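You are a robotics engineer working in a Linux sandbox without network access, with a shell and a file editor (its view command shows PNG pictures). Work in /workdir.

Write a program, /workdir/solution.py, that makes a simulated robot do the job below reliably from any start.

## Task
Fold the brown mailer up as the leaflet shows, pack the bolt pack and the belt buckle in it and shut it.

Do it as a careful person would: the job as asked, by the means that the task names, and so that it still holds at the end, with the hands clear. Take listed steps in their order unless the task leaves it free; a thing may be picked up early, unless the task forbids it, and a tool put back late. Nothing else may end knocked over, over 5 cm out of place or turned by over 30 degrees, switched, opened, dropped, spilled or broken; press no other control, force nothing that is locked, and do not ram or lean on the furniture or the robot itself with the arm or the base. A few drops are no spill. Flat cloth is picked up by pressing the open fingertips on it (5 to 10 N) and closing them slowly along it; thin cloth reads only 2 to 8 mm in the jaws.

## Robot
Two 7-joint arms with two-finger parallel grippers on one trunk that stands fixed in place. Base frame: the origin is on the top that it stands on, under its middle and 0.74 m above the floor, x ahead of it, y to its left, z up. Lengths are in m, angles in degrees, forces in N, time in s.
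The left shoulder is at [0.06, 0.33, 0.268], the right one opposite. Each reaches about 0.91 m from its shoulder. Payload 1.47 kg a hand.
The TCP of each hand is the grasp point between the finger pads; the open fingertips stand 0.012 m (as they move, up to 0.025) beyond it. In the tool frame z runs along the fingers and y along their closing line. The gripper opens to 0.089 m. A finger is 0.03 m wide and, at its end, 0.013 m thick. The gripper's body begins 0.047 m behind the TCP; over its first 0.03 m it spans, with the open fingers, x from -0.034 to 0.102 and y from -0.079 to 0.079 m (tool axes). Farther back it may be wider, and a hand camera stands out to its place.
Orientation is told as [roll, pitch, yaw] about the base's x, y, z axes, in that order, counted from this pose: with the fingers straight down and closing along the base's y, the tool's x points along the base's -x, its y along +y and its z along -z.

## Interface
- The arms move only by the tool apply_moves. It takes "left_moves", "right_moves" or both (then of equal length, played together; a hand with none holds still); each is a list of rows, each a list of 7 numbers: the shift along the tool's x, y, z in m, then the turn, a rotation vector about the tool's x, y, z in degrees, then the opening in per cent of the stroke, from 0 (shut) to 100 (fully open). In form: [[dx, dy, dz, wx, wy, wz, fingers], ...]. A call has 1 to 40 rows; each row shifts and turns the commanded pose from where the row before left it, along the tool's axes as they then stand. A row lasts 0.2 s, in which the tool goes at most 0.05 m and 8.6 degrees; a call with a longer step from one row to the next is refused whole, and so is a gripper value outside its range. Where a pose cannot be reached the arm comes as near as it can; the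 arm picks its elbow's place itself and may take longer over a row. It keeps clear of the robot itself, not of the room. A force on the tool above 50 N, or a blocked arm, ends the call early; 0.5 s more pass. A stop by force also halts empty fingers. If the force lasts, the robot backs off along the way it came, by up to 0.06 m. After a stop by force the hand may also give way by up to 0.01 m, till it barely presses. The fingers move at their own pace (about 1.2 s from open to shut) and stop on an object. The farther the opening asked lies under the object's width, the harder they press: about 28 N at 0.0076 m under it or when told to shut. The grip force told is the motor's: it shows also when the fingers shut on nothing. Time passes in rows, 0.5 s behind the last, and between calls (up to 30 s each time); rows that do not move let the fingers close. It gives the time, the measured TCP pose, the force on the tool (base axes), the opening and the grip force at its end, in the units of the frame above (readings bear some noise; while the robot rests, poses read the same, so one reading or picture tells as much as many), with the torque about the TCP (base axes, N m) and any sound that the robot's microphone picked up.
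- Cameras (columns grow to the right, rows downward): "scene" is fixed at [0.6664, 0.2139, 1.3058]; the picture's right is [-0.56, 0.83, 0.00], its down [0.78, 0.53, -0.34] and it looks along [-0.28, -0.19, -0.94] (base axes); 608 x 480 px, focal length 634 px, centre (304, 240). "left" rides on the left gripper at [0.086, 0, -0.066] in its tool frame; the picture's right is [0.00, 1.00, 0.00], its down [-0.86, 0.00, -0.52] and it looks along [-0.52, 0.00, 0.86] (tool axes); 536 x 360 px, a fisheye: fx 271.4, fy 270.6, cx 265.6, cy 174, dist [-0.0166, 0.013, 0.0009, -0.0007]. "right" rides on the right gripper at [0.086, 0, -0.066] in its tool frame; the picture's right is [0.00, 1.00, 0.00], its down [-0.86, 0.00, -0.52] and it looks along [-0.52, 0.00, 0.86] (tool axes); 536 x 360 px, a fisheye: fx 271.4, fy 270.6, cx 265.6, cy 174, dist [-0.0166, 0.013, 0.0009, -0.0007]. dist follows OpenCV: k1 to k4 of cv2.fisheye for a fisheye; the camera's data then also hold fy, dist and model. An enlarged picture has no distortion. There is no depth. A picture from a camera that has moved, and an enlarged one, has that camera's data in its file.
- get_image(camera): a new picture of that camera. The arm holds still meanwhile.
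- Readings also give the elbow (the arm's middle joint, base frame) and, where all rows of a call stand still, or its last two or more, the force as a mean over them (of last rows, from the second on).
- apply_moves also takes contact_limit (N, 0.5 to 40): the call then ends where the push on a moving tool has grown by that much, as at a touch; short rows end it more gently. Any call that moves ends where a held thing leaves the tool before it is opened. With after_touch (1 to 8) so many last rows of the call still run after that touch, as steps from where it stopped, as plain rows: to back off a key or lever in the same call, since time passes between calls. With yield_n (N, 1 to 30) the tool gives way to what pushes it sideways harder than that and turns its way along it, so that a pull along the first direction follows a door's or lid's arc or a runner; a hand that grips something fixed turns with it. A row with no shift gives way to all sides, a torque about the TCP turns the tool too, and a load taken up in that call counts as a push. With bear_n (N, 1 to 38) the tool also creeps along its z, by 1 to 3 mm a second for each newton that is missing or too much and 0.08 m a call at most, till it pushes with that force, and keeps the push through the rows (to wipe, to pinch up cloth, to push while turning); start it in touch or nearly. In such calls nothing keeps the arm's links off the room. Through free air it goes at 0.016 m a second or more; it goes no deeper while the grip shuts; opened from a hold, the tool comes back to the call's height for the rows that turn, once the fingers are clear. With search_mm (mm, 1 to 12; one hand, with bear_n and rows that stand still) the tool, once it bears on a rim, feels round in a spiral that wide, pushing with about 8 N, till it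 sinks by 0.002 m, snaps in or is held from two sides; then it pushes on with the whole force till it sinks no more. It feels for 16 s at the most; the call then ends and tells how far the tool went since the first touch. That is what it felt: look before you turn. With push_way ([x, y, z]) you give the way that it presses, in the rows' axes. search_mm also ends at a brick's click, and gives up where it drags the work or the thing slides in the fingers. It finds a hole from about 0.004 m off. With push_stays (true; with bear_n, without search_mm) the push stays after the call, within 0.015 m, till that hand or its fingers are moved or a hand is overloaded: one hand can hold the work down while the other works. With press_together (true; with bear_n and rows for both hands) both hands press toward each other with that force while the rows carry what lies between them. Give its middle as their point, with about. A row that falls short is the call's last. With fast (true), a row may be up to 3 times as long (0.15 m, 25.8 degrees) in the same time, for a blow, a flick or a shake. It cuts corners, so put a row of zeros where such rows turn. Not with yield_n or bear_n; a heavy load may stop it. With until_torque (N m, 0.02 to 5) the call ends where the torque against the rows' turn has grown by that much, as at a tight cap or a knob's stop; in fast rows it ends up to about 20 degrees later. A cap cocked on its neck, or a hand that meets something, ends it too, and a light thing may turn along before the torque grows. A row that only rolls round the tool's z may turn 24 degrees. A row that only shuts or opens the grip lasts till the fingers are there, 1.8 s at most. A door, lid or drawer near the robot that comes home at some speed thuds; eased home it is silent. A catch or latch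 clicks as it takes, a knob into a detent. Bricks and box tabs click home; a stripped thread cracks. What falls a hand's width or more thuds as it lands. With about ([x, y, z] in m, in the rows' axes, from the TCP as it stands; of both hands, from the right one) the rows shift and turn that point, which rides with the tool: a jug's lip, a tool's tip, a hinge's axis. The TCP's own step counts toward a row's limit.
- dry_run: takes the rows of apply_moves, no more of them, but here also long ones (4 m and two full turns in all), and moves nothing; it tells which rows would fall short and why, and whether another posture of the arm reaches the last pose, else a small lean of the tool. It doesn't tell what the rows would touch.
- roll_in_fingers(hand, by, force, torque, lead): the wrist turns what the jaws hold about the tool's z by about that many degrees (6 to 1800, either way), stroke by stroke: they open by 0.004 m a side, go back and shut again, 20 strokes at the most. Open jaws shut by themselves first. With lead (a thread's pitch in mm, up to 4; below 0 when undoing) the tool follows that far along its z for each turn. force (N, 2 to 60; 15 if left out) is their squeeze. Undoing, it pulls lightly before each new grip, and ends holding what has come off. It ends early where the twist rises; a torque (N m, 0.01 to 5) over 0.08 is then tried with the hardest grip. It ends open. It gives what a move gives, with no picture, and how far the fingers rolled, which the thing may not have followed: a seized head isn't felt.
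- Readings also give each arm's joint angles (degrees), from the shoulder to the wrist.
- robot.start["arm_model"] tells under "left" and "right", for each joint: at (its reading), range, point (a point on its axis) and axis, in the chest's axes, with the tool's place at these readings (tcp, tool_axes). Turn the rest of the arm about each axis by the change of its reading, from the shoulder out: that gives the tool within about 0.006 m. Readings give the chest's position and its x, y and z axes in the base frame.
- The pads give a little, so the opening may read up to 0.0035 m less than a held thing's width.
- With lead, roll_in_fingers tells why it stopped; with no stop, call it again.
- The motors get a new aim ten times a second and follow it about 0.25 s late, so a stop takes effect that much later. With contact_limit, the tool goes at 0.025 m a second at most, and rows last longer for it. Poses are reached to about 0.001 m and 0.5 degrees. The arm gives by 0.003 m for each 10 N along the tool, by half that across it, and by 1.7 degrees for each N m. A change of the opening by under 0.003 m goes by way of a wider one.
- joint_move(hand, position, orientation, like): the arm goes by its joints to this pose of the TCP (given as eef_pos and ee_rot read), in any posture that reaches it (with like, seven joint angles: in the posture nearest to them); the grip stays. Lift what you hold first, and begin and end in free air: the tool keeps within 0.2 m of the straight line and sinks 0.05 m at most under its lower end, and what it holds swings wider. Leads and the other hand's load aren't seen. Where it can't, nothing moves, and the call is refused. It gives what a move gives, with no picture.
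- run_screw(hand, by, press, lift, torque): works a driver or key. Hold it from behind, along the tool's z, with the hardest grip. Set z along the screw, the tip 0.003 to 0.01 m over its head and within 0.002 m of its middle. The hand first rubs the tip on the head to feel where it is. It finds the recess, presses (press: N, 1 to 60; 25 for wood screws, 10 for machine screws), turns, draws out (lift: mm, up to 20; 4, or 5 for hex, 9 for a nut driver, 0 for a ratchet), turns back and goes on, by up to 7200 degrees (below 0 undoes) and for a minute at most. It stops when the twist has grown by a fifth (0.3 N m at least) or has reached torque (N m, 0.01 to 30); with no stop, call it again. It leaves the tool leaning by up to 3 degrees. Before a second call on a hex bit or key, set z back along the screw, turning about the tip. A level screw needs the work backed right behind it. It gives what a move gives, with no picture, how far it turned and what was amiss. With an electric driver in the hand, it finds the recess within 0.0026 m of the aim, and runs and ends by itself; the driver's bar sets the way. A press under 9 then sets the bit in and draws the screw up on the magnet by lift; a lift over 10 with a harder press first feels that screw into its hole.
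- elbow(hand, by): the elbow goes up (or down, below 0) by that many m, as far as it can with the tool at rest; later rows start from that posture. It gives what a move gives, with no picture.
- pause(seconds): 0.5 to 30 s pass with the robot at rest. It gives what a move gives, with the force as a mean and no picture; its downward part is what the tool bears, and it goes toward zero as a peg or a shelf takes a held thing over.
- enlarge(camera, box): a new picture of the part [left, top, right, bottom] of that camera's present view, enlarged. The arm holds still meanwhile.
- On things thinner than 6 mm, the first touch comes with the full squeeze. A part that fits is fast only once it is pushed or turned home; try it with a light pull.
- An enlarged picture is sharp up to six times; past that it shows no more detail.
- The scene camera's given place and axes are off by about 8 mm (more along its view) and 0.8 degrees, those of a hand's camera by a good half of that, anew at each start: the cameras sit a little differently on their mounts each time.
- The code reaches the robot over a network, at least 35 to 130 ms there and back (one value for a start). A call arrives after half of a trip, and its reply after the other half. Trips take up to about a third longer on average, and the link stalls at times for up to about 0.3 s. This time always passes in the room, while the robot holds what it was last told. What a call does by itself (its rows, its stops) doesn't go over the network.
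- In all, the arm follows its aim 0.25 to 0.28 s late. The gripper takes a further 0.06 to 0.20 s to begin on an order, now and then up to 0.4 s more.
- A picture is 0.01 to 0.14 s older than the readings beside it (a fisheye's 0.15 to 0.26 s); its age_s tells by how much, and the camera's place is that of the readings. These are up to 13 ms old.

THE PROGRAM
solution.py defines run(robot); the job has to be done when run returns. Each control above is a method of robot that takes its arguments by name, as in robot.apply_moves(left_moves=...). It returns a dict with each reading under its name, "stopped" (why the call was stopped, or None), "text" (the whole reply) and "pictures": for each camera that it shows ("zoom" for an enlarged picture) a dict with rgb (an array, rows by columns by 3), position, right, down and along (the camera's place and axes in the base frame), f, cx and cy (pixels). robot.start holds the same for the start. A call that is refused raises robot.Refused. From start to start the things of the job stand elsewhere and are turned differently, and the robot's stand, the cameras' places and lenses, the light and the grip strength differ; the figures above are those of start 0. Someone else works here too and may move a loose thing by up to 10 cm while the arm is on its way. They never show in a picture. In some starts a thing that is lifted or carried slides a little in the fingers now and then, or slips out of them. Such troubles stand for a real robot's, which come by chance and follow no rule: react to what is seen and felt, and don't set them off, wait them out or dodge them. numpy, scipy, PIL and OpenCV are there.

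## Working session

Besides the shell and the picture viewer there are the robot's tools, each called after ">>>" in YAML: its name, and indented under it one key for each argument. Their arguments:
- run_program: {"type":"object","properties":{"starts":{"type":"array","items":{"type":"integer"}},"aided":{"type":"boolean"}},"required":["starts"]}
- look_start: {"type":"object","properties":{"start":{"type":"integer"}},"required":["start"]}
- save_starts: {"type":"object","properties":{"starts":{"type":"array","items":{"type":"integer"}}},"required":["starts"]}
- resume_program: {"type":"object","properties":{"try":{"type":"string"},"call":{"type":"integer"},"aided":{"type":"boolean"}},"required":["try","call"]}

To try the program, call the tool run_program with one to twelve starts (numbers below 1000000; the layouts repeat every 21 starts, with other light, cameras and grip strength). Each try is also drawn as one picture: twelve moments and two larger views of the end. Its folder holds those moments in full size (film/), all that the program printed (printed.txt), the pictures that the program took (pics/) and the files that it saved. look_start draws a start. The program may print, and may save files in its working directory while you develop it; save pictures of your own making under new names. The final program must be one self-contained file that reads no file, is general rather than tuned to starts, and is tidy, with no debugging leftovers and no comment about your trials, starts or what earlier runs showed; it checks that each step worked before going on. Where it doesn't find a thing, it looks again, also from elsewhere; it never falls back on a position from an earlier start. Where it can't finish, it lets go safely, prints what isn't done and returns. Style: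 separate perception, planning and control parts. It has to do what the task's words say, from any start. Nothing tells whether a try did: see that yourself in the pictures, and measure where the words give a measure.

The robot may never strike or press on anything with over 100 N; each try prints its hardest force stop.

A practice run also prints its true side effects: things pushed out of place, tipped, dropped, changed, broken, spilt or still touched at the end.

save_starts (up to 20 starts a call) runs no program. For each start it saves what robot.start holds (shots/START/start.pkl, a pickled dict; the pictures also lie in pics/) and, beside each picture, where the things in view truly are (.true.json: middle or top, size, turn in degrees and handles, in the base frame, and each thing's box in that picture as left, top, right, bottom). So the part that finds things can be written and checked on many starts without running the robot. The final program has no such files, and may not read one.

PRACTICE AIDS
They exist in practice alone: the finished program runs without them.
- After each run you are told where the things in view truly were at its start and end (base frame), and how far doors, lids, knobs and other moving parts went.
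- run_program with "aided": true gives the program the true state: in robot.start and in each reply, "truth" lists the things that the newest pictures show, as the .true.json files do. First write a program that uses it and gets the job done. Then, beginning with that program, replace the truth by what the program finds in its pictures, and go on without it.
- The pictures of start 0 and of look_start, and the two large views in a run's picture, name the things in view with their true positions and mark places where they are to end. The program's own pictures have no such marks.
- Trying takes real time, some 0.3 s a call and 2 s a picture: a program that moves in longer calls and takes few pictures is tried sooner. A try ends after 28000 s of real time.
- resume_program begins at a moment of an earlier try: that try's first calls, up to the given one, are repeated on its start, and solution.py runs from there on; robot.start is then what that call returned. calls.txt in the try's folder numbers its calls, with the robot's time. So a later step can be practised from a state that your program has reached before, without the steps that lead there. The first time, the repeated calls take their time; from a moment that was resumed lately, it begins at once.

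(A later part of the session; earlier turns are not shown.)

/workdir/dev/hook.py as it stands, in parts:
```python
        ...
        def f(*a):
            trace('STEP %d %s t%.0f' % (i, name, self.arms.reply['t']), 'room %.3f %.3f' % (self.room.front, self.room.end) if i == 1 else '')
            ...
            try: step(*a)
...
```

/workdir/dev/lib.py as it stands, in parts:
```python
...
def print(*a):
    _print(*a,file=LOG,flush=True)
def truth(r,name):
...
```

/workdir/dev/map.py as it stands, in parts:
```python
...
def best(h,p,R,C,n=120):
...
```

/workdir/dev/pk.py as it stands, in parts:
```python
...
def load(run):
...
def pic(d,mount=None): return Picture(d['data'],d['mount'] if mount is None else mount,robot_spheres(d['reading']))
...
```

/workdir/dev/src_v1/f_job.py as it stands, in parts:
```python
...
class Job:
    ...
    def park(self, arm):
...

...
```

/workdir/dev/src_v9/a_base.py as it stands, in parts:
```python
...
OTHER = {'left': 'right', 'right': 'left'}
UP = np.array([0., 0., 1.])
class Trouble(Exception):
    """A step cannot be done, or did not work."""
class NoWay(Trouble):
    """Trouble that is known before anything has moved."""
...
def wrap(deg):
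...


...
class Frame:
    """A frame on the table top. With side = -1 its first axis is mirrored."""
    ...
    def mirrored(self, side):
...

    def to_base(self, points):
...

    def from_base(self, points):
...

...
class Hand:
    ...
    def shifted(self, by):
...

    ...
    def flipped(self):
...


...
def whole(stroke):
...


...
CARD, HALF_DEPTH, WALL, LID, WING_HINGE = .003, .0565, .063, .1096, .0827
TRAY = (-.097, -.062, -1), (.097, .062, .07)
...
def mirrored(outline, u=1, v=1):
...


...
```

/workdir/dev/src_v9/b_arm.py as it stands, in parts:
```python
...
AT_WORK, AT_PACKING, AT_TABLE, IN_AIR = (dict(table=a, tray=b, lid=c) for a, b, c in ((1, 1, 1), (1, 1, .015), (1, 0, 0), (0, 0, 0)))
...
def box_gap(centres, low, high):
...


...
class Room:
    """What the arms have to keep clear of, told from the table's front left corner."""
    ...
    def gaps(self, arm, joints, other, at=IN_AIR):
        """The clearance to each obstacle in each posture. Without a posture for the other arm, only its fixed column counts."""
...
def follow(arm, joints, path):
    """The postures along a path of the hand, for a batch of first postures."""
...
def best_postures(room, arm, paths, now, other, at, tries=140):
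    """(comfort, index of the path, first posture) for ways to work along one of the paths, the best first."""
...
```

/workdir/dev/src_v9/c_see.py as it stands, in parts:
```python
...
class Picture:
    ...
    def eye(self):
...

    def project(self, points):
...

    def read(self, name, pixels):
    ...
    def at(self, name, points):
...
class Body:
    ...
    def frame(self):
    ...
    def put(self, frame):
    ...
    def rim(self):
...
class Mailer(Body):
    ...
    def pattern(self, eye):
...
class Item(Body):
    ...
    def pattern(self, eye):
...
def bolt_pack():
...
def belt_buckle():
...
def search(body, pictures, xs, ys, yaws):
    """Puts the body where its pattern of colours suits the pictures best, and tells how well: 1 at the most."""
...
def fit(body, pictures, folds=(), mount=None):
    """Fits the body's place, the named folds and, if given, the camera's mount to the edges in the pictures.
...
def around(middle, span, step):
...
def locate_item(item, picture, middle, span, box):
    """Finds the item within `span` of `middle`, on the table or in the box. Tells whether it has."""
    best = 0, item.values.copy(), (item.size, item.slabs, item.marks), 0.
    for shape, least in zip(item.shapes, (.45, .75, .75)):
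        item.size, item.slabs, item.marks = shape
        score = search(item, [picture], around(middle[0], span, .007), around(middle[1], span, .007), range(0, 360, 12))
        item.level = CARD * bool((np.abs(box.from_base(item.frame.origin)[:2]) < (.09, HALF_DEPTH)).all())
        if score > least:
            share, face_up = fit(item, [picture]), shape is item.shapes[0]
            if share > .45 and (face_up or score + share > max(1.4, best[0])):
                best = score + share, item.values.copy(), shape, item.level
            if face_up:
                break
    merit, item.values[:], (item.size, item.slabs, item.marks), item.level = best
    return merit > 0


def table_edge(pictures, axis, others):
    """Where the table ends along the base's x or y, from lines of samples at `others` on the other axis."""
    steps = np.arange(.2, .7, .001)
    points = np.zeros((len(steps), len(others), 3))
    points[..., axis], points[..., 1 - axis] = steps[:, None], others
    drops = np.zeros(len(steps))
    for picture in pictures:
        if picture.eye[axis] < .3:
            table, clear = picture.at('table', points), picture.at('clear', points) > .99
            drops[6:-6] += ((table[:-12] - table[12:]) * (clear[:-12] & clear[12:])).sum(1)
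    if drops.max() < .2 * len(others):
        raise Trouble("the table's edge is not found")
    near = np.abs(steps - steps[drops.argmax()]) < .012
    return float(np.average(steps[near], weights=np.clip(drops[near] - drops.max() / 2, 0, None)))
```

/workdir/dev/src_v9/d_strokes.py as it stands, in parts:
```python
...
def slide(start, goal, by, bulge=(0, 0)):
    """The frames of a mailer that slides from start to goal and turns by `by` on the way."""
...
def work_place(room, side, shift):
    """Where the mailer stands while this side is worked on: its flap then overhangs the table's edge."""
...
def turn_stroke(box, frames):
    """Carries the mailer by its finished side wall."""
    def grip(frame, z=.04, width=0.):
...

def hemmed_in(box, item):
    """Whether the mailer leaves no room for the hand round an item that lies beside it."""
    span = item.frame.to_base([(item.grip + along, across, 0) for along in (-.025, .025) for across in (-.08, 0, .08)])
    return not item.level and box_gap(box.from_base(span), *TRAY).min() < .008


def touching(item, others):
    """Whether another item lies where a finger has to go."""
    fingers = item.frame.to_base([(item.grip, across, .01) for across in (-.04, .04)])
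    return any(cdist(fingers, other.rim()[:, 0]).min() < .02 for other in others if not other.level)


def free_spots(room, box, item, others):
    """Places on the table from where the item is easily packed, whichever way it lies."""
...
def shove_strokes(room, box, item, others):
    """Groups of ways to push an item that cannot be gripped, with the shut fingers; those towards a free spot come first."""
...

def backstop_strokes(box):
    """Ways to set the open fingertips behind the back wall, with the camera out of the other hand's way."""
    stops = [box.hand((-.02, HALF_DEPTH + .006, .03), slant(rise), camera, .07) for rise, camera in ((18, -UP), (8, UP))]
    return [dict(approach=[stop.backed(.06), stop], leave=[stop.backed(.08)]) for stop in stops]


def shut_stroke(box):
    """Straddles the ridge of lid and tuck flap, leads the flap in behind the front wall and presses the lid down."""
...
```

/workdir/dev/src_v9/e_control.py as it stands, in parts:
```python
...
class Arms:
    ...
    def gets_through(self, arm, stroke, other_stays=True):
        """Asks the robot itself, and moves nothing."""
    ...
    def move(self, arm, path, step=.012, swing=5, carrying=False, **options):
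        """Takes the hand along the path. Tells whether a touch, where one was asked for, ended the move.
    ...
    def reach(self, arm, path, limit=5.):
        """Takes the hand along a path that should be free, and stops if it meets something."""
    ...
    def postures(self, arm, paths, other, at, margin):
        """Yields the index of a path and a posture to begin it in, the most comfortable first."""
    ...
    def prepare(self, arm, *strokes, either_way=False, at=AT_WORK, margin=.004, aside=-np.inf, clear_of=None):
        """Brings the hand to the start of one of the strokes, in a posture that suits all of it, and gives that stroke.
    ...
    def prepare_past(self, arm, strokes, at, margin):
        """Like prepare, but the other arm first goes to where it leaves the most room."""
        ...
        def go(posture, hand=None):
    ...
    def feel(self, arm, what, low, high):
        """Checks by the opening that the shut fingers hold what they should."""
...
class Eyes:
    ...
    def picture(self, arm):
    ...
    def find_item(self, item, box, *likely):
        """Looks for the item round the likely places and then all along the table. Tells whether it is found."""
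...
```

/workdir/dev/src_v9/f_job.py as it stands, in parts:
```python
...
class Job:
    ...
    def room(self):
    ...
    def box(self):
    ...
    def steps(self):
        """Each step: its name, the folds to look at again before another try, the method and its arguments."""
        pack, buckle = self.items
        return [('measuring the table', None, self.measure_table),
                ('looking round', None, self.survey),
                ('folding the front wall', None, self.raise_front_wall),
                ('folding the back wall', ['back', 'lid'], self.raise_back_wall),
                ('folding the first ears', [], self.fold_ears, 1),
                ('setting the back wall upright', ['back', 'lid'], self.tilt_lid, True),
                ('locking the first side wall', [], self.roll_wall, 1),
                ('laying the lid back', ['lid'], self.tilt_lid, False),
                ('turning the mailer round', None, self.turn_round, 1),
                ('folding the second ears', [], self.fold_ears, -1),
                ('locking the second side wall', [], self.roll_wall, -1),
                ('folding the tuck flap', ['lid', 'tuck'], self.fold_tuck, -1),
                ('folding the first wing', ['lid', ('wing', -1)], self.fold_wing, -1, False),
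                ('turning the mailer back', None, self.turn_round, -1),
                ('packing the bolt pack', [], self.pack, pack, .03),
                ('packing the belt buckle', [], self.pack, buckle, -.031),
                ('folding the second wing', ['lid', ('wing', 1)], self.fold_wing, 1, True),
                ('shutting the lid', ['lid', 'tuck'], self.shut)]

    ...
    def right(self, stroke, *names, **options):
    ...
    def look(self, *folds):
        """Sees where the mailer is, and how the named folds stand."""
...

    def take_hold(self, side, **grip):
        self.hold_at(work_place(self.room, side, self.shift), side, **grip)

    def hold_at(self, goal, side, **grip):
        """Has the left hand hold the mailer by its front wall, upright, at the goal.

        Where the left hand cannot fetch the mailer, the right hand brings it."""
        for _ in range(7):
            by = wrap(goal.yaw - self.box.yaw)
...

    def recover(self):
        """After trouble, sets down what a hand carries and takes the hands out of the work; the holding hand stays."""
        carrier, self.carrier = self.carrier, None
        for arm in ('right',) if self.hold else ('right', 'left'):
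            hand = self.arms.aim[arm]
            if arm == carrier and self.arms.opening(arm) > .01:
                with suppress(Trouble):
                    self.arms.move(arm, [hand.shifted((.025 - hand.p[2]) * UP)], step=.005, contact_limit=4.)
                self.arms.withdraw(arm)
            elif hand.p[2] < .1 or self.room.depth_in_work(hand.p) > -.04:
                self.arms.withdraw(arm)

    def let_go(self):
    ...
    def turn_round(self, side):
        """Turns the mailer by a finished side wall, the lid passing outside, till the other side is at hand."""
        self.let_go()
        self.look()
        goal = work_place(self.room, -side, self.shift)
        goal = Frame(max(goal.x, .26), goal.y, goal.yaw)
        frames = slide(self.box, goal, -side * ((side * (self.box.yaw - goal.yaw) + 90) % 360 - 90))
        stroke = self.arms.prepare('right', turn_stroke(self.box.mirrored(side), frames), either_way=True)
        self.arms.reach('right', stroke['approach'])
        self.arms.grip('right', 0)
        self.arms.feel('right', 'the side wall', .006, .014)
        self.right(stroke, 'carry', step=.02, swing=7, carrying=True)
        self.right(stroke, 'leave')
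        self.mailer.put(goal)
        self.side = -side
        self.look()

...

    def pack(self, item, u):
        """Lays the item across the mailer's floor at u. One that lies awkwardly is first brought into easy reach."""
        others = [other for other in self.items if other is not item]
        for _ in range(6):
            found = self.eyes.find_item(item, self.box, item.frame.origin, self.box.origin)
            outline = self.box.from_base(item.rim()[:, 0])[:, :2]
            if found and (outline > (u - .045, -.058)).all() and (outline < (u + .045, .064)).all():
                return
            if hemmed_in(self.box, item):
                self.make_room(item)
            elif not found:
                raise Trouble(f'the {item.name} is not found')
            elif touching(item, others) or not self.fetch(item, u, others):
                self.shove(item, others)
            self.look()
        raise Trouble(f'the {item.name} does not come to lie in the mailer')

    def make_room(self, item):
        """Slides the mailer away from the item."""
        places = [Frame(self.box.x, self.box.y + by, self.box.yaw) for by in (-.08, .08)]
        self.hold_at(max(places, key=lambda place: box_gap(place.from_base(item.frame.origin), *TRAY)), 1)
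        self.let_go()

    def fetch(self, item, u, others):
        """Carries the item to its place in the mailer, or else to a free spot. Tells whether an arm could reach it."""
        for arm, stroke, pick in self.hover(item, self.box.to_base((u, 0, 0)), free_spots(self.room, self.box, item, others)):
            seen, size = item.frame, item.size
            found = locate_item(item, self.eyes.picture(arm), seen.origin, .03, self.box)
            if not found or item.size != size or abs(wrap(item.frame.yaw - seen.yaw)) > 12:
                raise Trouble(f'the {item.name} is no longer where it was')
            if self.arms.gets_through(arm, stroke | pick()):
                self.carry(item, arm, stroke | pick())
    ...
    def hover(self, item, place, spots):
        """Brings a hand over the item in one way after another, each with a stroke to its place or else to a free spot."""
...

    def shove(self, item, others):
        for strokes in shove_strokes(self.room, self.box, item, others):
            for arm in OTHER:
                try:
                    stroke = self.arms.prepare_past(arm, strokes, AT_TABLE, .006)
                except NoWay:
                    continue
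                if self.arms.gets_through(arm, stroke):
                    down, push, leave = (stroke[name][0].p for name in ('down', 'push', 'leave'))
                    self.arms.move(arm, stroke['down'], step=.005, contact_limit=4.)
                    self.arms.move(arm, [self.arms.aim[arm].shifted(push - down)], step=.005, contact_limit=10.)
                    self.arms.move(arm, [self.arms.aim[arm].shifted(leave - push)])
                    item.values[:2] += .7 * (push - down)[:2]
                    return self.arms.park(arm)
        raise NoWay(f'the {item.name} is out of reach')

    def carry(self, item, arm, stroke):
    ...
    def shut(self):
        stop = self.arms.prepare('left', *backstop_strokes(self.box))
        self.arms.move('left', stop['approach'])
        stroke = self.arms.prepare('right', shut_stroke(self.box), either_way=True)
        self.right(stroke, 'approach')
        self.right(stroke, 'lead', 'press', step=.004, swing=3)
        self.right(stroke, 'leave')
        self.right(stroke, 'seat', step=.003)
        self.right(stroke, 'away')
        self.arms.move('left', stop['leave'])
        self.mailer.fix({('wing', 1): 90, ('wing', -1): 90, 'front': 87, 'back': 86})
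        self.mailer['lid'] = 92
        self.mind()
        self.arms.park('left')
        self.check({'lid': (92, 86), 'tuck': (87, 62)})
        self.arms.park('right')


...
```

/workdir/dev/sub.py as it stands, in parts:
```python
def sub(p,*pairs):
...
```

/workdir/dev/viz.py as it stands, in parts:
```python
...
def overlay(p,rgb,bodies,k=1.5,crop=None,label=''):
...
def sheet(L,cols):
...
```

```bash
cd /workdir; cp -r src dev/src_v9; cat dev/sub.py; cat > /tmp/ed1.py <<'EOF'
exec(open('/workdir/dev/sub.py').read())
sub('/workdir/src/f_job.py',
('''    def take_hold(self, side, **grip):
        self.hold_at(work_place(self.room, side, self.shift), side, **grip)

    def hold_at(self, goal, side, **grip):
        """Has the left hand hold the mailer by its front wall, upright, at the goal.

        Where the left hand cannot fetch the mailer, the right hand brings it."""
''','''    def take_hold(self, side, **grip):
        """Has the left hand hold the mailer by its front wall, upright, at the work place for this side.

        Where the left hand cannot fetch the mailer, the right hand brings it."""
        goal = work_place(self.room, side, self.shift)
'''),
('''    def recover(self):
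''','''    def carry_by_wall(self, side, goal, by):
        """The right hand slides the mailer to the goal by a finished side wall, and turns it by `by` on the way."""
        stroke = self.arms.prepare('right', turn_stroke(self.box.mirrored(side), slide(self.box, goal, by)), either_way=True)
        self.arms.reach('right', stroke['approach'])
        self.arms.grip('right', 0)
        self.arms.feel('right', 'the side wall', .006, .014)
        self.right(stroke, 'carry', step=.02, swing=7, carrying=True)
        self.right(stroke, 'leave')
        self.mailer.put(goal)

    def recover(self):
'''),
('''        frames = slide(self.box, goal, -side * ((side * (self.box.yaw - goal.yaw) + 90) % 360 - 90))
        stroke = self.arms.prepare('right', turn_stroke(self.box.mirrored(side), frames), either_way=True)
        self.arms.reach('right', stroke['approach'])
        self.arms.grip('right', 0)
        self.arms.feel('right', 'the side wall', .006, .014)
        self.right(stroke, 'carry', step=.02, swing=7, carrying=True)
        self.right(stroke, 'leave')
        self.mailer.put(goal)
''','''        self.carry_by_wall(side, goal, -side * ((side * (self.box.yaw - goal.yaw) + 90) % 360 - 90))
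'''),
("self.pack, pack, .03)","self.pack, pack, 1)"),
("self.pack, buckle, -.031)","self.pack, buckle, -1)"),
('''    def pack(self, item, u):
        """Lays the item across the mailer's floor at u. One that lies awkwardly is first brought into easy reach."""
        others = [other for other in self.items if other is not item]
        for _ in range(6):
            found = self.eyes.find_item(item, self.box, item.frame.origin, self.box.origin)
            outline = self.box.from_base(item.rim()[:, 0])[:, :2]
            if found and (outline > (u - .045, -.058)).all() and (outline < (u + .045, .064)).all():
                return
            if hemmed_in(self.box, item):
                self.make_room(item)
            elif not found:
                raise Trouble(f'the {item.name} is not found')
            elif touching(item, others) or not self.fetch(item, u, others):
                self.shove(item, others)
            self.look()
        raise Trouble(f'the {item.name} does not come to lie in the mailer')

    def make_room(self, item):
        """Slides the mailer away from the item."""
        places = [Frame(self.box.x, self.box.y + by, self.box.yaw) for by in (-.08, .08)]
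        self.hold_at(max(places, key=lambda place: box_gap(place.from_base(item.frame.origin), *TRAY)), 1)
        self.let_go()

    def fetch(self, item, u, others):
        """Carries the item to its place in the mailer, or else to a free spot. Tells whether an arm could reach it."""
        for arm, stroke, pick in self.hover(item, self.box.to_base((u, 0, 0)), free_spots(self.room, self.box, item, others)):
            seen, size = item.frame, item.size
            found = locate_item(item, self.eyes.picture(arm), seen.origin, .03, self.box)
            if not found or item.size != size or abs(wrap(item.frame.yaw - seen.yaw)) > 12:
                raise Trouble(f'the {item.name} is no longer where it was')
''','''    def pack(self, item, side):
        """Lays the item across the mailer's floor on this side. One that lies awkwardly is first brought into easy reach."""
        others = [other for other in self.items if other is not item]
        for _ in range(6):
            found = self.eyes.find_item(item, self.box, item.frame.origin, self.box.origin)
            if found and well_packed(self.box.mirrored(side), item):
                return
            roomy, place = packing_place(self.room, self.shift, item), self.box.to_base((side * (item.size[1] / 2 + .008), 0, 0))
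            if not item.level and np.linalg.norm(roomy.origin - self.box.origin) > .025:
                farther_wall = 1 if self.box.from_base(item.frame.origin)[0] < 0 else -1
                self.carry_by_wall(farther_wall, roomy, wrap(roomy.yaw - self.box.yaw))
            elif not found:
                raise Trouble(f'the {item.name} is not found')
            elif cramped(self.box, item, others) or not self.fetch(item, place, others):
                self.shove(item, nudge_strokes(self.box, item, place) if item.level else shove_strokes(self.room, self.box, item, others))
            self.look()
        raise Trouble(f'the {item.name} does not come to lie in the mailer')

    def fetch(self, item, place, others):
        """Carries the item to its place in the mailer, or else to a free spot. Tells whether an arm could reach it."""
        for arm, stroke, pick in self.hover(item, place, free_spots(self.room, self.box, item, others)):
            if not item.level and not confirm_item(item, self.eyes.picture(arm)):
                raise Trouble(f'the {item.name} is no longer where it was')
'''),
('''    def shove(self, item, others):
        for strokes in shove_strokes(self.room, self.box, item, others):
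            for arm in OTHER:
                try:
                    stroke = self.arms.prepare_past(arm, strokes, AT_TABLE, .006)
                except NoWay:
                    continue
                if self.arms.gets_through(arm, stroke):
                    down, push, leave = (stroke[name][0].p for name in ('down', 'push', 'leave'))
                    self.arms.move(arm, stroke['down'], step=.005, contact_limit=4.)
                    self.arms.move(arm, [self.arms.aim[arm].shifted(push - down)], step=.005, contact_limit=10.)
                    self.arms.move(arm, [self.arms.aim[arm].shifted(leave - push)])
                    item.values[:2] += .7 * (push - down)[:2]
                    return self.arms.park(arm)
        raise NoWay(f'the {item.name} is out of reach')
''','''    def shove(self, item, ways):
        """Moves the item without gripping it, in the first of these groups of ways that an arm can go."""
        for strokes, arm in product(ways, OTHER):
            try:
                stroke = self.arms.prepare_past(arm, strokes, AT_PACKING if item.level else AT_TABLE, .006)
            except NoWay:
                continue
            if self.arms.gets_through(arm, stroke):
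                self.arms.move(arm, stroke['down'], step=.004, contact_limit=3.)
                start, short = self.arms.aim[arm].p, self.arms.aim[arm].p - stroke['down'][0].p
                self.arms.move(arm, [hand.shifted(short) for hand in stroke['push']], step=.005, contact_limit=15.)
                item.values[:2] += .7 * (self.arms.aim[arm].p - start)[:2]
                self.arms.move(arm, [self.arms.aim[arm].shifted(stroke['leave'][0].p - stroke['push'][-1].p)])
                return self.arms.park(arm)
        raise NoWay(f'the {item.name} is out of reach')
'''),
('''        stop = self.arms.prepare('left', *backstop_strokes(self.box))
        self.arms.move('left', stop['approach'])
        stroke = self.arms.prepare('right', shut_stroke(self.box), either_way=True)
''','''        stroke = shut_stroke(self.box)
        _, posture = next(self.arms.postures('right', [whole(stroke)], None, AT_WORK, .004), (0, None))
        stop = self.arms.prepare('left', *backstop_strokes(self.box), clear_of=posture)
        self.arms.move('left', stop['approach'])
        stroke = self.arms.prepare('right', stroke, either_way=True)
'''))
sub('/workdir/src/d_strokes.py',
('''def hemmed_in(box, item):
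    """Whether the mailer leaves no room for the hand round an item that lies beside it."""
    span = item.frame.to_base([(item.grip + along, across, 0) for along in (-.025, .025) for across in (-.08, 0, .08)])
    return not item.level and box_gap(box.from_base(span), *TRAY).min() < .008


def touching(item, others):
    """Whether another item lies where a finger has to go."""
    fingers = item.frame.to_base([(item.grip, across, .01) for across in (-.04, .04)])
    return any(cdist(fingers, other.rim()[:, 0]).min() < .02 for other in others if not other.level)
''','''def well_packed(box, item):
    """Whether the item lies in its half of the mailer, clear of the lid's wing and, if it is tall, of the holding hand."""
    outline = box.from_base(item.rim()[:, 0])[:, :2]
    return (outline > (-.005, -.058)).all() and (outline < (.078 if item.size[2] < .03 else .035, .064)).all()


def packing_place(room, shift, item):
    """The work place, or a place beside it where the mailer leaves more room for the hand round the item."""
    home = work_place(room, 1, shift)
    hand = item.frame.to_base([(item.grip + along, across, 0) for along in (-.025, .025) for across in (-.08, 0, .08)])
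    places = [Frame(home.x, home.y + by, home.yaw) for by in (0, -.04, .04, -.08, .08)]
    return max(places, key=lambda place: min(box_gap(place.from_base(hand), *TRAY).min(), .012))


def cramped(box, item, others):
    """Whether a wall of the mailer or another item is where a finger has to go."""
    fingers = item.frame.to_base([(item.grip, across, .01) for across in (-.04, .04)])
    if item.level:
        return (np.abs(box.from_base(fingers)[:, :2]) > (.084, .054)).any()
    return any(cdist(fingers, other.rim()[:, 0]).min() < .02 for other in others if not other.level)
'''),
('''def backstop_strokes(box):''','''def nudge_strokes(box, item, place):
    """A group of ways to draw an item in the mailer away from a wall, with the shut fingertips pressed on its top."""
    def stroke(camera):
        first = box.hand(box.from_base(item.frame.to_base((item.grip / 2, 0, item.size[2] - .003))), UP, camera)
        pressed = first.shifted(-.0015 * UP)
        last = pressed.shifted(place - item.frame.origin)
        return dict(approach=[first.shifted(.09 * UP)], down=[first], push=[pressed, last], leave=[last.shifted(.09 * UP)])
    return [[stroke(U), stroke(-U)]]


def backstop_strokes(box):'''))
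sub('/workdir/src/c_see.py',
('''def table_edge(pictures''','''def confirm_item(item, picture):
    """Tells whether the item still lies much as it did, and takes its exact place."""
    x, y, yaw = item.values
    return search(item, [picture], around(x, .028, .007), around(y, .028, .007), around(yaw, 12, 6)) > .45 and fit(item, [picture]) > .45


def table_edge(pictures'''))
EOF
python3 /tmp/ed1.py; cat dev/pk.py | head -30; grep -n "flipped\|either" src/f_job.py; grep -B2 -A3 "no longer" runs/070_start110/log.txt | cut -c1-200 | head -40
```

```text
def sub(p,*pairs):
    s=open('/workdir/'+p).read()
    for a,b in pairs:
        assert s.count(a)==1,(p,a,s.count(a))
        s=s.replace(a,b)
    open('/workdir/'+p,'w').write(s)
exec(open('/workdir/dev/off.py').read()); exec(open('/workdir/dev/viz.py').read())
def load(run):
    return [pickle.load(open(f,'rb')) for f in sorted(glob.glob(f'/workdir/runs/{run}/p[0-9]*.pkl'))]
def pic(d,mount=None): return Picture(d['data'],d['mount'] if mount is None else mount,robot_spheres(d['reading']))
def fine_pose(things):
    """Mailer pose from the pivots and centres that ride with the floor (flat panels only)."""
    K={'front wall':((0,-.0565),(0,-.0879)),'back wall':((0,.0565),(0,.0879))}
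    for s,n in((1,'right'),(-1,'left')): K.update({n+' outer wall':((s*.0933,0),(s*.1248,0)),n+' wall top':(None,(s*.1596,0)),n+' inner wall':(None,(s*.1945,0))})
    A=[];B=[]
    for t in things:
        n=t['name'].replace('brown mailer ','')
        if t['name']=='brown mailer': A.append((0,0)); B.append(t['centre'][:2])
        if n in K:
            if K[n][0]: A.append(K[n][0]); B.append(t['pivot'][:2])
            if abs(t['now'])<2 and t['centre'][2]<.004: A.append(K[n][1]); B.append(t['centre'][:2])
    if len(A)<3: return np.full(3,np.nan)
    A=np.array(A)@[1,1j]; B=np.array(B)@[1,1j]; z=((B-B.mean())*(A-A.mean()).conj()).sum(); z/=abs(z); c=B.mean()-z*A.mean()
    return np.array([c.real,c.imag,np.degrees(np.angle(z))])
def err(v,T): e=v[:3]-T; return np.array([*(e[:2]*1000),wrap(e[2])]).round(2)
105:                arm, stroke = 'right', self.arms.prepare('right', carry_stroke(frames, angle, dict(u=.035, lean=0)), either_way=True)
167:                stroke = self.arms.prepare('right', drag_stroke(self.room, self.box, goal, u), either_way=True, margin=.012)
274:        stroke = self.arms.prepare('right', turn_stroke(self.box.mirrored(side), frames), either_way=True)
415:        stroke = self.arms.prepare('right', shut_stroke(self.box), either_way=True)
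  t861 l prepare prepare_past<hover [  4  -2  54 135   2  46 -98]
   fit p47 bolt pack 0.42 
TROUBLE Trouble('the bolt pack is no longer where it was')
  t866 r prepare pictures<find_mailer [ 56 -49 -42 161  17  47 -84]
   fit p48 mailer 0.90 
   fit p48 mailer 0.90 
--
  t888 l prepare prepare_past<hover [ -76  -43  110  104 -135  -66   43]
   fit p50 bolt pack 0.40 
TROUBLE Trouble('the bolt pack is no longer where it was')Traceback (most recent call last):
  File "/tmp/ed1.py", line 2, in <module>
    sub('/workdir/src/f_job.py',
    ~~~^^^^^^^^^^^^^^^^^^^^^^^^^
    ('''    def take_hold(self, side, **grip):
    ^^^^^^^^^^^^^^^^^^^^^^^^^^^^^^^^^^^^^^^^^^
    ...<129 lines>...
            stroke = self.arms.prepare('right', stroke, either_way=True)
            ^^^^^^^^^^^^^^^^^^^^^^^^^^^^^^^^^^^^^^^^^^^^^^^^^^^^^^^^^^^^
    '''))
    ^^^^^
  File "<string>", line 2, in sub
FileNotFoundError: [Errno 2] No such file or directory: '/workdir//workdir/src/f_job.py'
```

```bash
cd /workdir; sed -i "s#'/workdir/src/#'src/#" /tmp/ed1.py; python3 /tmp/ed1.py; cat dev/off.py; cat > dev/t102.py <<'EOF'
exec(open('/workdir/dev/off.py').read())
for x in (.26,.28,.29):
  for y in(-.07,-.03):
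    box=Frame(x,y,-62); room=Room(.37,.45); s=whole(shut_stroke(box))
    for p in (s,[h.flipped() for h in s]):
        r=best_postures(room,'right',[p],np.array([-14,-30,0,151,42,81,-126.]),None,AT_WORK)
        print(x,y,[(round(a,3),q.round()) for a,_,q in r[:1]])
EOF
export OMP_NUM_THREADS=1 OPENBLAS_NUM_THREADS=1; python3 dev/t102.py
```

```text
# offline helpers
import sys,pickle,json,glob,os
os.chdir('/tmp')
for f in sorted(glob.glob('/workdir/src/[a-f]_*.py'))+['/workdir/dev/dbg.py']: exec(compile(open(f).read(),f,'exec'))
trace=print
CORNER={0:(.37,.49),1:(.32,.39),3:(.32,.39),6:(.32,.39),5:(.37,.39),10:(.37,.39),**{k:(.37,.44) for k in(2,4,7,8,18)},**{k:(.37,.49) for k in(13,15,16)},**{k:(.37,.54) for k in(9,11,12,14,17,19,20)}}
def start(s):
    r=pickle.load(open(f'/workdir/shots/{s}/start.pkl','rb')); T={}
    for f in glob.glob(f'/workdir/shots/{s}/pics/*.true.json')+glob.glob(f'/workdir/shots/{(s+21)%42}/pics/*.true.json'):
        for t in json.load(open(f))['things']: T.setdefault(t['name'],t)
    r['truth']=list(T.values()); return r
def why(room,arm,path,now,other):
    b=best_postures(room,arm,[path],now,other,AT_WORK)
    if not b:
        seeds=np.random.default_rng(0).uniform(JOINT_LOW,JOINT_HIGH,(100,7))
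        print('unreachable at',[i for i,h in enumerate(path) if not solve(arm,h,seeds,40)[1].any()],'of',len(path)); return
    for c,p,q in b[:1]:
        T=follow(arm,q,path)[0][:,0]; C=spheres(arm,T); out={}
        for i,box in enumerate(room.fixed): out['fix%d'%i]=np.where(LINK>=2,box_gap(C,*box)-RADIUS,1)
        near=(LINK>=3)&(LINK<7); out['table']=np.where(near,box_gap(C,*room.table)-RADIUS,1)
        out['handtable']=np.where((LINK==7)&~FINGER,box_gap(C,(-1,-2,-.04),(room.front,room.end,-.008))-RADIUS,1)
        for i,(n,ax,o,box) in enumerate(room.work): out['work%d'%i]=np.where(near,box_gap((C-o)@ax,*box)-RADIUS,1)
        d=lambda a,ra,b,rb:(np.linalg.norm(a[:,:,None]-b[:,None],axis=-1)-ra[:,None]-rb).min(2)
        out['self']=np.where(LINK>=5,d(C,RADIUS,C[:,LINK<=2],RADIUS[LINK<=2]),1); m=(LINK==3)|(LINK==4); out['self2']=np.where(LINK==7,d(C,RADIUS,C[:,m],RADIUS[m]),1)
        if other is not None: out['other']=np.where(LINK>=2,d(C,RADIUS,spheres(OTHER[arm],other),RADIUS),1)
        print('  why %.3f'%c,np.round(T[0]),np.round(T[-1]),'J6min %.0f J4 %.0f-%.0f lim %.0f'%(np.abs(T[:,5]).min(),T[:,3].min(),T[:,3].max(),np.minimum(T-JOINT_LOW,JOINT_HIGH-T).min()),' '.join('%s=%.3f@%d/%d:s%d'%(k,v.min(),v.min(1).argmin(),len(T),v.min(0).argmin()-len(LINK_SPHERES)) for k,v in out.items() if v.min()<.025))
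WHY=False
_prep=Arms.prepare
def prep(s,arm,path,*a,**k):
    try: return _prep(s,arm,path,*a,**k)
    except Trouble:
        if WHY: why(s.room,arm,sum(path.values(),[]),s.joints(arm),s.joints(OTHER[arm]))
        raise
Arms.prepare=prep
0.26 -0.07 [(np.float64(0.025), array([ -7.,  16.,  56., 108.,  -1.,  94., 113.]))]
0.26 -0.07 [(np.float64(0.03), array([-25.,  53.,  92., 106., -27., 103., -38.]))]
0.26 -0.03 [(np.float64(0.034), array([ 83.,  19., -42., 101.,  19.,  99.,  98.]))]
0.26 -0.03 [(np.float64(0.04), array([-16.,  50.,  85., 100., -25., 101., -39.]))]
0.28 -0.07 [(np.float64(0.03), array([-22.,  38.,  79., 104., -18.,  99., 129.]))]
0.28 -0.07 [(np.float64(0.034), array([-23.,  54.,  90., 103., -29., 105., -39.]))]
0.28 -0.03 [(np.float64(0.037), array([-80., -41., 105.,  95.,  35., 109.,  81.]))]
0.28 -0.03 [(np.float64(0.04), array([-13.,  48.,  81.,  96., -24., 102., -43.]))]
0.29 -0.07 [(np.float64(0.03), array([ 88.,  22., -54., 102.,  19., 100.,  90.]))]
0.29 -0.07 [(np.float64(0.036), array([-22.,  54.,  89., 101., -30., 106., -40.]))]
0.29 -0.03 [(np.float64(0.038), array([ 81.,  25., -45.,  95.,  21., 102.,  94.]))]
0.29 -0.03 [(np.float64(0.038), array([ 83.,  26., -47.,  94.,  22., 102., -87.]))]
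```

```bash
cd /workdir; grep " l prepare" runs/070_start116/log.txt | tail -8 | cut -c1-150; cat > dev/t102.py <<'EOF'
exec(open('/workdir/dev/off.py').read())
for x,y in ((.26,-.07),(.28,-.07),(.29,-.03)):
    box=Frame(x,y,-62); room=Room(x+.06 if x<.27 else .37,.39); s=whole(shut_stroke(box))
    view=np.array([-14,-30,0,151,42,81,-126.])
    first=best_postures(room,'right',[s],view,None,AT_WORK)[0][2]
    for now in ([26,-17,-17,127,-5,70,12],[80,-20,-70,127,-20,70,30],[100,20,-100,120,30,70,10]):
      for other in (view,first):
        P=[whole(b) for b in backstop_strokes(box)]
        a,i,q=best_postures(room,'left',P,np.array(now,float),other,AT_WORK)[0]
        qe=follow('left',q,P[i][:2])[0][-1,0]
        r=best_postures(room,'right',[s,[h.flipped() for h in s]],view,qe,AT_WORK)[0]
        T=follow('right',r[2],s if r[1]==0 else [h.flipped() for h in s])[0][:,0]
        print(x,y,round(a,3),i,q.round(),'| right',round(r[0],3),r[2].round(),'arm gap %.3f'%room.gaps('right',T,qe,AT_WORK)[-1].min())
EOF
export OMP_NUM_THREADS=1 OPENBLAS_NUM_THREADS=1; python3 dev/t102.py
```

```text
  t901 l prepare prepare_past<hover [  96   48 -136  164 -143  -60   74]
  t933 l prepare park<find_item [ 45 -20 -33 126 -11  71  17]
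  t952 l prepare hold_at<take_hold [ 122  -64  -62  168  -80   60 -121]
  t1013 l prepare park<let_go [ 107   34 -124  126   29   77  -30]
  t1045 l prepare shut<f [ 46  58 -36  88  65 117  18]
  t1064 l prepare shut<f [ 44  56 -32  89  64 114  19]
  t1079 l prepare shut<f [ 42  55 -28  90  61 112  20]
  t1108 l prepare park<shut [ 26 -17 -17 127  -5  70  12]
0.26 -0.07 0.04 0 [17. 48.  5. 96. 44. 95. 29.] | right 0.027 [-24.  35.  82. 108. -16.  97. -51.] arm gap 0.027
0.26 -0.07 0.04 0 [17. 48.  5. 96. 44. 95. 29.] | right 0.027 [-24.  35.  82. 108. -16.  97. -51.] arm gap 0.027
0.26 -0.07 0.04 0 [ 38.  51. -21.  94.  57. 106.  21.] | right 0.027 [-24.  35.  82. 108. -16.  97. -51.] arm gap 0.027
0.26 -0.07 0.04 0 [ 38.  51. -21.  94.  57. 106.  21.] | right 0.027 [-24.  35.  82. 108. -16.  97. -51.] arm gap 0.027
0.26 -0.07 0.04 0 [ 52.  58. -41.  93.  68. 118.  16.] | right 0.01 [ 22.  10.  23. 108.   6.  94. -73.] arm gap 0.010
0.26 -0.07 0.04 0 [ 38.  51. -21.  94.  57. 106.  21.] | right 0.027 [-24.  35.  82. 108. -16.  97. -51.] arm gap 0.027
0.28 -0.07 0.036 0 [16. 51.  5. 90. 43. 97. 30.] | right 0.027 [ -2.  18.  49. 105.  -2.  95. -68.] arm gap 0.027
0.28 -0.07 0.036 0 [16. 51.  5. 90. 43. 97. 30.] | right 0.027 [ -2.  18.  49. 105.  -2.  95. -68.] arm gap 0.027
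0.28 -0.07 0.036 0 [ 35.  53. -20.  89.  57. 108.  22.] | right 0.027 [ -2.  18.  49. 105.  -2.  95. -68.] arm gap 0.027
0.28 -0.07 0.036 0 [ 35.  53. -20.  89.  57. 108.  22.] | right 0.027 [ -2.  18.  49. 105.  -2.  95. -68.] arm gap 0.027
0.28 -0.07 0.036 0 [ 48.  60. -39.  87.  68. 118.  18.] | right 0.017 [ 23.  13.  21. 105.   4.  95. -74.] arm gap 0.017
0.28 -0.07 0.036 0 [ 38.  54. -24.  88.  59. 110.  21.] | right 0.027 [ -2.  18.  49. 105.  -2.  95. -68.] arm gap 0.027
0.29 -0.03 0.04 0 [13. 51.  5. 91. 40. 99. 28.] | right 0.027 [ 32.  20.  15.  96.   5.  97. -72.] arm gap 0.027
0.29 -0.03 0.04 0 [13. 51.  5. 91. 40. 99. 28.] | right 0.027 [ 32.  20.  15.  96.   5.  97. -72.] arm gap 0.027
0.29 -0.03 0.04 0 [ 32.  53. -22.  89.  54. 110.  19.] | right 0.027 [ 32.  20.  15.  96.   5.  97. -72.] arm gap 0.027
0.29 -0.03 0.04 0 [ 26.  52. -13.  90.  49. 106.  22.] | right 0.027 [ 32.  20.  15.  96.   5.  97. -72.] arm gap 0.027
0.29 -0.03 0.04 0 [ 46.  61. -42.  87.  65. 121.  14.] | right -0.004 [ 32.  20.  15.  96.   5.  97. -72.] arm gap -0.004
0.29 -0.03 0.04 0 [ 26.  52. -13.  90.  49. 106.  22.] | right 0.027 [ 32.  20.  15.  96.   5.  97. -72.] arm gap 0.027
```

```bash
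cd /workdir; cat > dev/t103.py <<'EOF'
exec(open('/workdir/dev/pk.py').read())
from multiprocessing import Pool
def one(f):
    d=pickle.load(open(f,'rb')); out=[]
    if not any(w in('find_item','pack','_dropping') for w in d['who']): return out
    try: p=pic(d)
    except NoWay: return out
    box=Frame(*d['mailer'][:3]); ax=p.axes@[0,-.3,1]; mid=p.eye-ax*p.eye[2]/ax[2]
    for it in(bolt_pack(),belt_buckle()):
        t=truth(d,it.name)
        for k,sh in enumerate(it.shapes):
            it.size,it.slabs,it.marks=sh; it.level=0
            sc=search(it,[p],around(mid[0],.16,.007),around(mid[1],.16,.007),range(0,360,12))
            it.level = CARD * bool((np.abs(box.from_base(it.frame.origin)[:2]) < (.09, HALF_DEPTH)).all())
            sh=fit(it,[p]) if sc>.45 else 0
            e=1000*np.linalg.norm(it.values[:2]-t['centre'][:2]) if t else 999
            out.append((f[14:],it.name,k,t and t['tilt'],round(sc,2),round(sh,2),round(e),it.level>0))
            if k==0 and sc>.45 and sh>.45: break
    return out
F=sorted(glob.glob('/workdir/runs/070_*/p[0-9]*.pkl')+glob.glob('/workdir/runs/064_start9[6-9]/p[0-9]*.pkl'))
R=sum(Pool(2).map(one,F),[]); print(len(R)); pickle.dump(R,open('/tmp/R103.pkl','wb'))
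EOF
export OMP_NUM_THREADS=1 OPENBLAS_NUM_THREADS=1; time python3 dev/t103.py; python3 - <<'EOF'
import pickle
R=pickle.load(open('/tmp/R103.pkl','rb'))
print('false:'); 
for r in sorted([r for r in R if r[6]>8 and r[5]>.3],key=lambda r:-r[4]-r[5])[:25]: print(*r)
print('true, not face up:')
for r in sorted([r for r in R if r[6]<=8 and r[2]>0 and r[4]+r[5]<1.5],key=lambda r:-r[4]-r[5])[:50]: print(*r)
EOF
```

```text
1594
false:
070_start115/p55.pkl belt buckle 2 180 1.0 0.5 10 False
070_start116/p46.pkl bolt pack 2 180 0.83 0.67 14 True
070_start115/p48.pkl belt buckle 2 180 0.98 0.42 10 False
070_start113/p62.pkl bolt pack 1 3 0.59 0.76 33 False
070_start113/p61.pkl bolt pack 1 3 0.64 0.68 42 False
070_start107/p49.pkl bolt pack 1 0 0.72 0.59 308 False
070_start113/p59.pkl bolt pack 1 3 0.79 0.52 19 False
070_start113/p45.pkl bolt pack 1 3 0.7 0.61 32 False
070_start109/p103.pkl belt buckle 2 0 0.83 0.46 421 False
070_start113/p43.pkl bolt pack 1 3 0.77 0.52 17 True
070_start113/p63.pkl bolt pack 0 3 0.68 0.6 41 False
070_start109/p43.pkl belt buckle 1 0 0.81 0.47 264 False
070_start109/p111.pkl bolt pack 2 180 0.73 0.54 564 False
070_start113/p60.pkl bolt pack 1 3 0.69 0.58 35 False
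070_start111/p47.pkl bolt pack 2 124 0.77 0.5 10 True
070_start115/p53.pkl bolt pack 1 0 0.71 0.56 251 False
070_start109/p69.pkl belt buckle 2 0 0.84 0.43 423 False
070_start113/p60.pkl bolt pack 2 3 0.8 0.46 23 True
070_start111/p42.pkl bolt pack 1 124 0.77 0.49 13 True
070_start113/p71.pkl bolt pack 0 3 0.67 0.57 10 False
070_start112/p35.pkl belt buckle 2 0 0.8 0.44 490 False
070_start118/p41.pkl belt buckle 2 180 0.92 0.31 31 True
064_start97/p40.pkl bolt pack 1 0 0.63 0.6 391 False
070_start109/p47.pkl belt buckle 2 0 0.84 0.39 453 False
070_start111/p48.pkl belt buckle 2 0 0.79 0.43 244 False
true, not face up:
070_start109/p60.pkl bolt pack 1 180 0.8 0.68 0 False
070_start112/p42.pkl belt buckle 2 90 0.98 0.49 2 True
070_start108/p49.pkl bolt pack 1 180 0.83 0.57 2 False
070_start109/p40.pkl bolt pack 1 180 0.71 0.69 0 False
070_start109/p79.pkl bolt pack 1 180 0.81 0.57 1 False
070_start109/p59.pkl bolt pack 1 180 0.69 0.69 1 False
070_start109/p97.pkl bolt pack 1 180 0.68 0.69 1 False
070_start109/p62.pkl bolt pack 1 180 0.76 0.61 0 False
070_start109/p96.pkl bolt pack 1 180 0.81 0.55 1 False
070_start109/p63.pkl bolt pack 1 180 0.68 0.66 1 False
070_start109/p80.pkl bolt pack 1 180 0.67 0.66 1 False
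070_start113/p59.pkl bolt pack 2 3 0.79 0.43 6 True
064_start96/p52.pkl belt buckle 2 0 0.82 0.36 7 False
070_start108/p50.pkl bolt pack 2 180 0.68 0.49 3 False
070_start111/p41.pkl bolt pack 1 124 0.76 0.4 3 True
070_start110/p47.pkl bolt pack 1 0 0.73 0.41 2 True
070_start109/p41.pkl bolt pack 1 180 0.73 0.4 7 False
070_start111/p62.pkl bolt pack 2 180 0.78 0.35 7 True
070_start111/p64.pkl bolt pack 2 180 0.75 0.37 8 True
070_start110/p50.pkl bolt pack 1 0 0.69 0.4 1 True
070_start116/p44.pkl bolt pack 2 180 0.69 0.35 6 False
070_start116/p41.pkl bolt pack 2 180 0.67 0.35 6 False
070_start109/p62.pkl bolt pack 2 180 0.61 0.4 7 False
070_start116/p51.pkl bolt pack 2 180 0.81 0.2 4 True
070_start109/p96.pkl bolt pack 2 180 0.65 0.35 8 False
064_start96/p52.pkl belt buckle 1 0 0.54 0.45 3 False
070_start109/p79.pkl bolt pack 2 180 0.65 0.34 8 False
070_start111/p48.pkl bolt pack 2 124 0.5 0.47 2 True
070_start108/p54.pkl bolt pack 2 180 0.76 0.0 4 False
070_start111/p66.pkl bolt pack 2 180 0.74 0.0 8 True
070_start109/p80.pkl bolt pack 2 180 0.59 0.14 7 False
070_start109/p69.pkl bolt pack 1 180 0.7 0.0 3 False
070_start109/p86.pkl bolt pack 1 180 0.7 0.0 3 False
070_start111/p43.pkl bolt pack 2 124 0.67 0.0 6 True
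070_start110/p08.pkl bolt pack 1 0 0.59 0.0 1 False
070_start109/p42.pkl bolt pack 1 180 0.48 0.0 2 False
real	4m9.858s
user	8m5.769s
sys	0m2.281s
```

```bash
cd /workdir; cat > dev/t104.py <<'EOF'
exec(open('/workdir/dev/pk.py').read())
R=pickle.load(open('/tmp/R103.pkl','rb')); L=[]
for r in sorted([r for r in R if r[6]>100 and r[5]>.3],key=lambda r:-r[4]-r[5])[:10]:
    d=pickle.load(open('/workdir/runs/'+r[0],'rb')); p=pic(d); ax=p.axes@[0,-.3,1]; mid=p.eye-ax*p.eye[2]/ax[2]
    it=bolt_pack() if 'pack' in r[1] else belt_buckle(); it.size,it.slabs,it.marks=it.shapes[r[2]]
    sc=search(it,[p],around(mid[0],.16,.007),around(mid[1],.16,.007),range(0,360,12)); sh=fit(it,[p])
    print(r,it.values.round(3),['%s %.2f'%(c,p.at(c,q).mean()) for c,q in it.pattern(p.eye)])
    c=p.project(it.frame.origin); c=np.clip(c,70,(466,290))
    L.append(overlay(p,d['data']['rgb'],[it],k=1.5,crop=(c[0]-70,c[1]-70,c[0]+70,c[1]+70),label=r[0][9:16]).resize((210,210)))
sheet(L,5)
EOF
export OMP_NUM_THREADS=1 OPENBLAS_NUM_THREADS=1; python3 dev/t104.py; grep -n "def sheet" -A6 dev/viz.py
```

```text
('070_start107/p49.pkl', 'bolt pack', 1, 0, np.float32(0.72), np.float64(0.59), 308, False) [  0.289   0.297 294.614] ['white 0.53', 'ground 0.87']
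('070_start109/p103.pkl', 'belt buckle', 2, 0, np.float32(0.83), np.float64(0.46), 421, False) [  0.04   -0.005 105.996] ['dark 0.93', 'ground 0.65']
('070_start109/p43.pkl', 'belt buckle', 1, 0, np.float32(0.81), np.float64(0.47), 264, False) [ 0.384  0.09  39.589] ['dark 0.91', 'thing 0.52', 'ground 0.57']
('070_start109/p111.pkl', 'bolt pack', 2, 180, np.float32(0.73), np.float64(0.54), 564, False) [  0.283   0.348 328.031] ['white 0.52', 'ground 0.60']
('070_start115/p53.pkl', 'bolt pack', 1, 0, np.float32(0.71), np.float64(0.56), 251, False) [  0.203   0.053 209.483] ['white 0.38', 'ground 0.87']
('070_start109/p69.pkl', 'belt buckle', 2, 0, np.float32(0.84), np.float64(0.43), 423, False) [  0.039  -0.008 105.507] ['dark 0.86', 'ground 0.56']
('070_start112/p35.pkl', 'belt buckle', 2, 0, np.float32(0.8), np.float64(0.44), 490, False) [  0.398  -0.124 244.127] ['dark 0.93', 'ground 0.61']
('064_start97/p40.pkl', 'bolt pack', 1, 0, np.float32(0.63), np.float64(0.6), 391, False) [  0.303   0.34  288.936] ['white 0.34', 'ground 0.77']
('070_start109/p47.pkl', 'belt buckle', 2, 0, np.float32(0.84), np.float64(0.39), 453, False) [ 0.033 -0.04  89.849] ['dark 1.00', 'ground 0.60']
('070_start111/p48.pkl', 'belt buckle', 2, 0, np.float32(0.79), np.float64(0.43), 244, False) [ 0.298  0.049 16.242] ['dark 0.76', 'ground 0.54']
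10:def sheet(L,cols):
11-    w,h=L[0].size; out=Image.new('RGB',(w*cols,h*-(-len(L)//cols)))
12-    for i,I in enumerate(L): out.paste(I,(i%cols*w,i//cols*h))
13-    out.save('/workdir/pics/a.png')
```

View /workdir/pics/a.png

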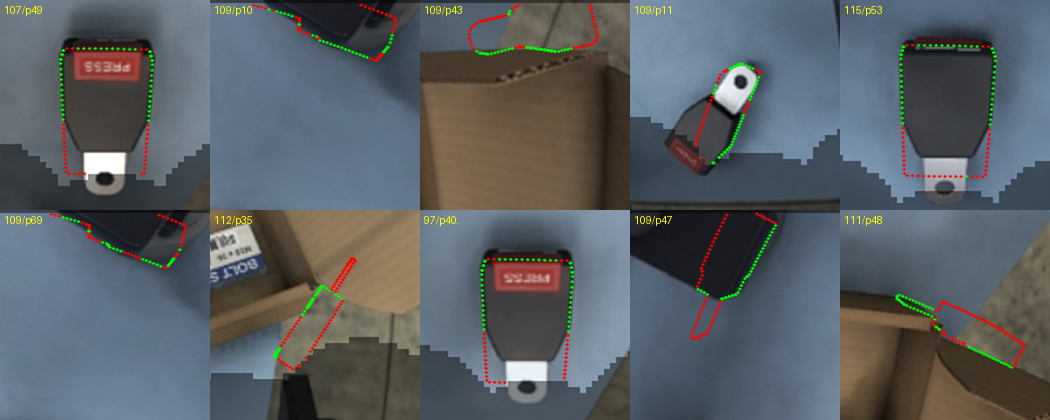

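```bash
cd /workdir; python3 - <<'EOF'
exec(open('/workdir/dev/sub.py').read())
sub('src/c_see.py',("(.45, .75, .75)","(.45, .65, .65)"),("max(1.4, best[0])","max(1.35, best[0])"))
EOF
cat > dev/t105.py <<'EOF'
exec(open('/workdir/dev/pk.py').read())
from multiprocessing import Pool
def one(f):
    d=pickle.load(open(f,'rb'))
    if d['who'][0]!='fetch': return []
    p=pic(d); out=[]
    k=int(np.argmin([np.linalg.norm(v[:2]-p.eye[:2]) for v,l in d['items']])); it=(bolt_pack(),belt_buckle())[k]; t=truth(d,it.name)
    if not t: return [(f[14:],'no truth')]
    it.values[:],it.level=d['items'][k]; it.size,it.slabs,it.marks=it.shapes[{90:2,180:1}.get(t['tilt'],0)]
    x,y,yaw=it.values; off=1000*np.linalg.norm(it.values[:2]-t['centre'][:2])
    sc=search(it,[p],around(x,.028,.007),around(y,.028,.007),around(yaw,12,6)); sh=fit(it,[p])
    return [(f[14:],it.name,t['tilt'],it.level,'before %.0f'%off,'%.2f %.2f'%(sc,sh),'after %.1f'%(1000*np.linalg.norm(it.values[:2]-t['centre'][:2])),'dyaw %.0f'%wrap(it.values[2]-t['yaw']), sc>.7 and sh>.7 and off<3)]
F=sorted(glob.glob('/workdir/runs/070_*/p[0-9]*.pkl')+glob.glob('/workdir/runs/064_*/p[0-9]*.pkl')+glob.glob('/workdir/runs/062_*/p[0-9]*.pkl'))
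R=sum(Pool(2).map(one,F),[]); print(len(R))
for r in R:
    if r[-1] is not np.True_: print(*r[:-1])
EOF
export OMP_NUM_THREADS=1 OPENBLAS_NUM_THREADS=1; time python3 dev/t105.py
```

```text
43
070_start109/p60.pkl bolt pack 180 0.0 before 1 0.71 0.68 after 0.3 dyaw 1
070_start110/p44.pkl bolt pack 0 0.003 before 2 0.59 0.44 after 18.1 dyaw 0
070_start110/p47.pkl bolt pack 0 0.003 before 2 0.55 0.43 after 1.2 dyaw 1
070_start110/p50.pkl bolt pack 0 0.003 before 2 0.52 0.40 after 1.1 dyaw 0
070_start113/p56.pkl bolt pack 3 0.003 before 8 0.48 0.51 after 29.8 dyaw -0
070_start113/p69.pkl bolt pack 3 0.003 before 14 0.33 0.35 after 18.5 dyaw 0
070_start115/p43.pkl belt buckle 0 0.0 before 3 0.98 0.61 after 2.3 dyaw 1
070_start116/p49.pkl belt buckle 0 0.0 before 3 0.90 0.97 after 1.6 dyaw -0
real	0m2.651s
user	0m2.266s
sys	0m0.764s
```

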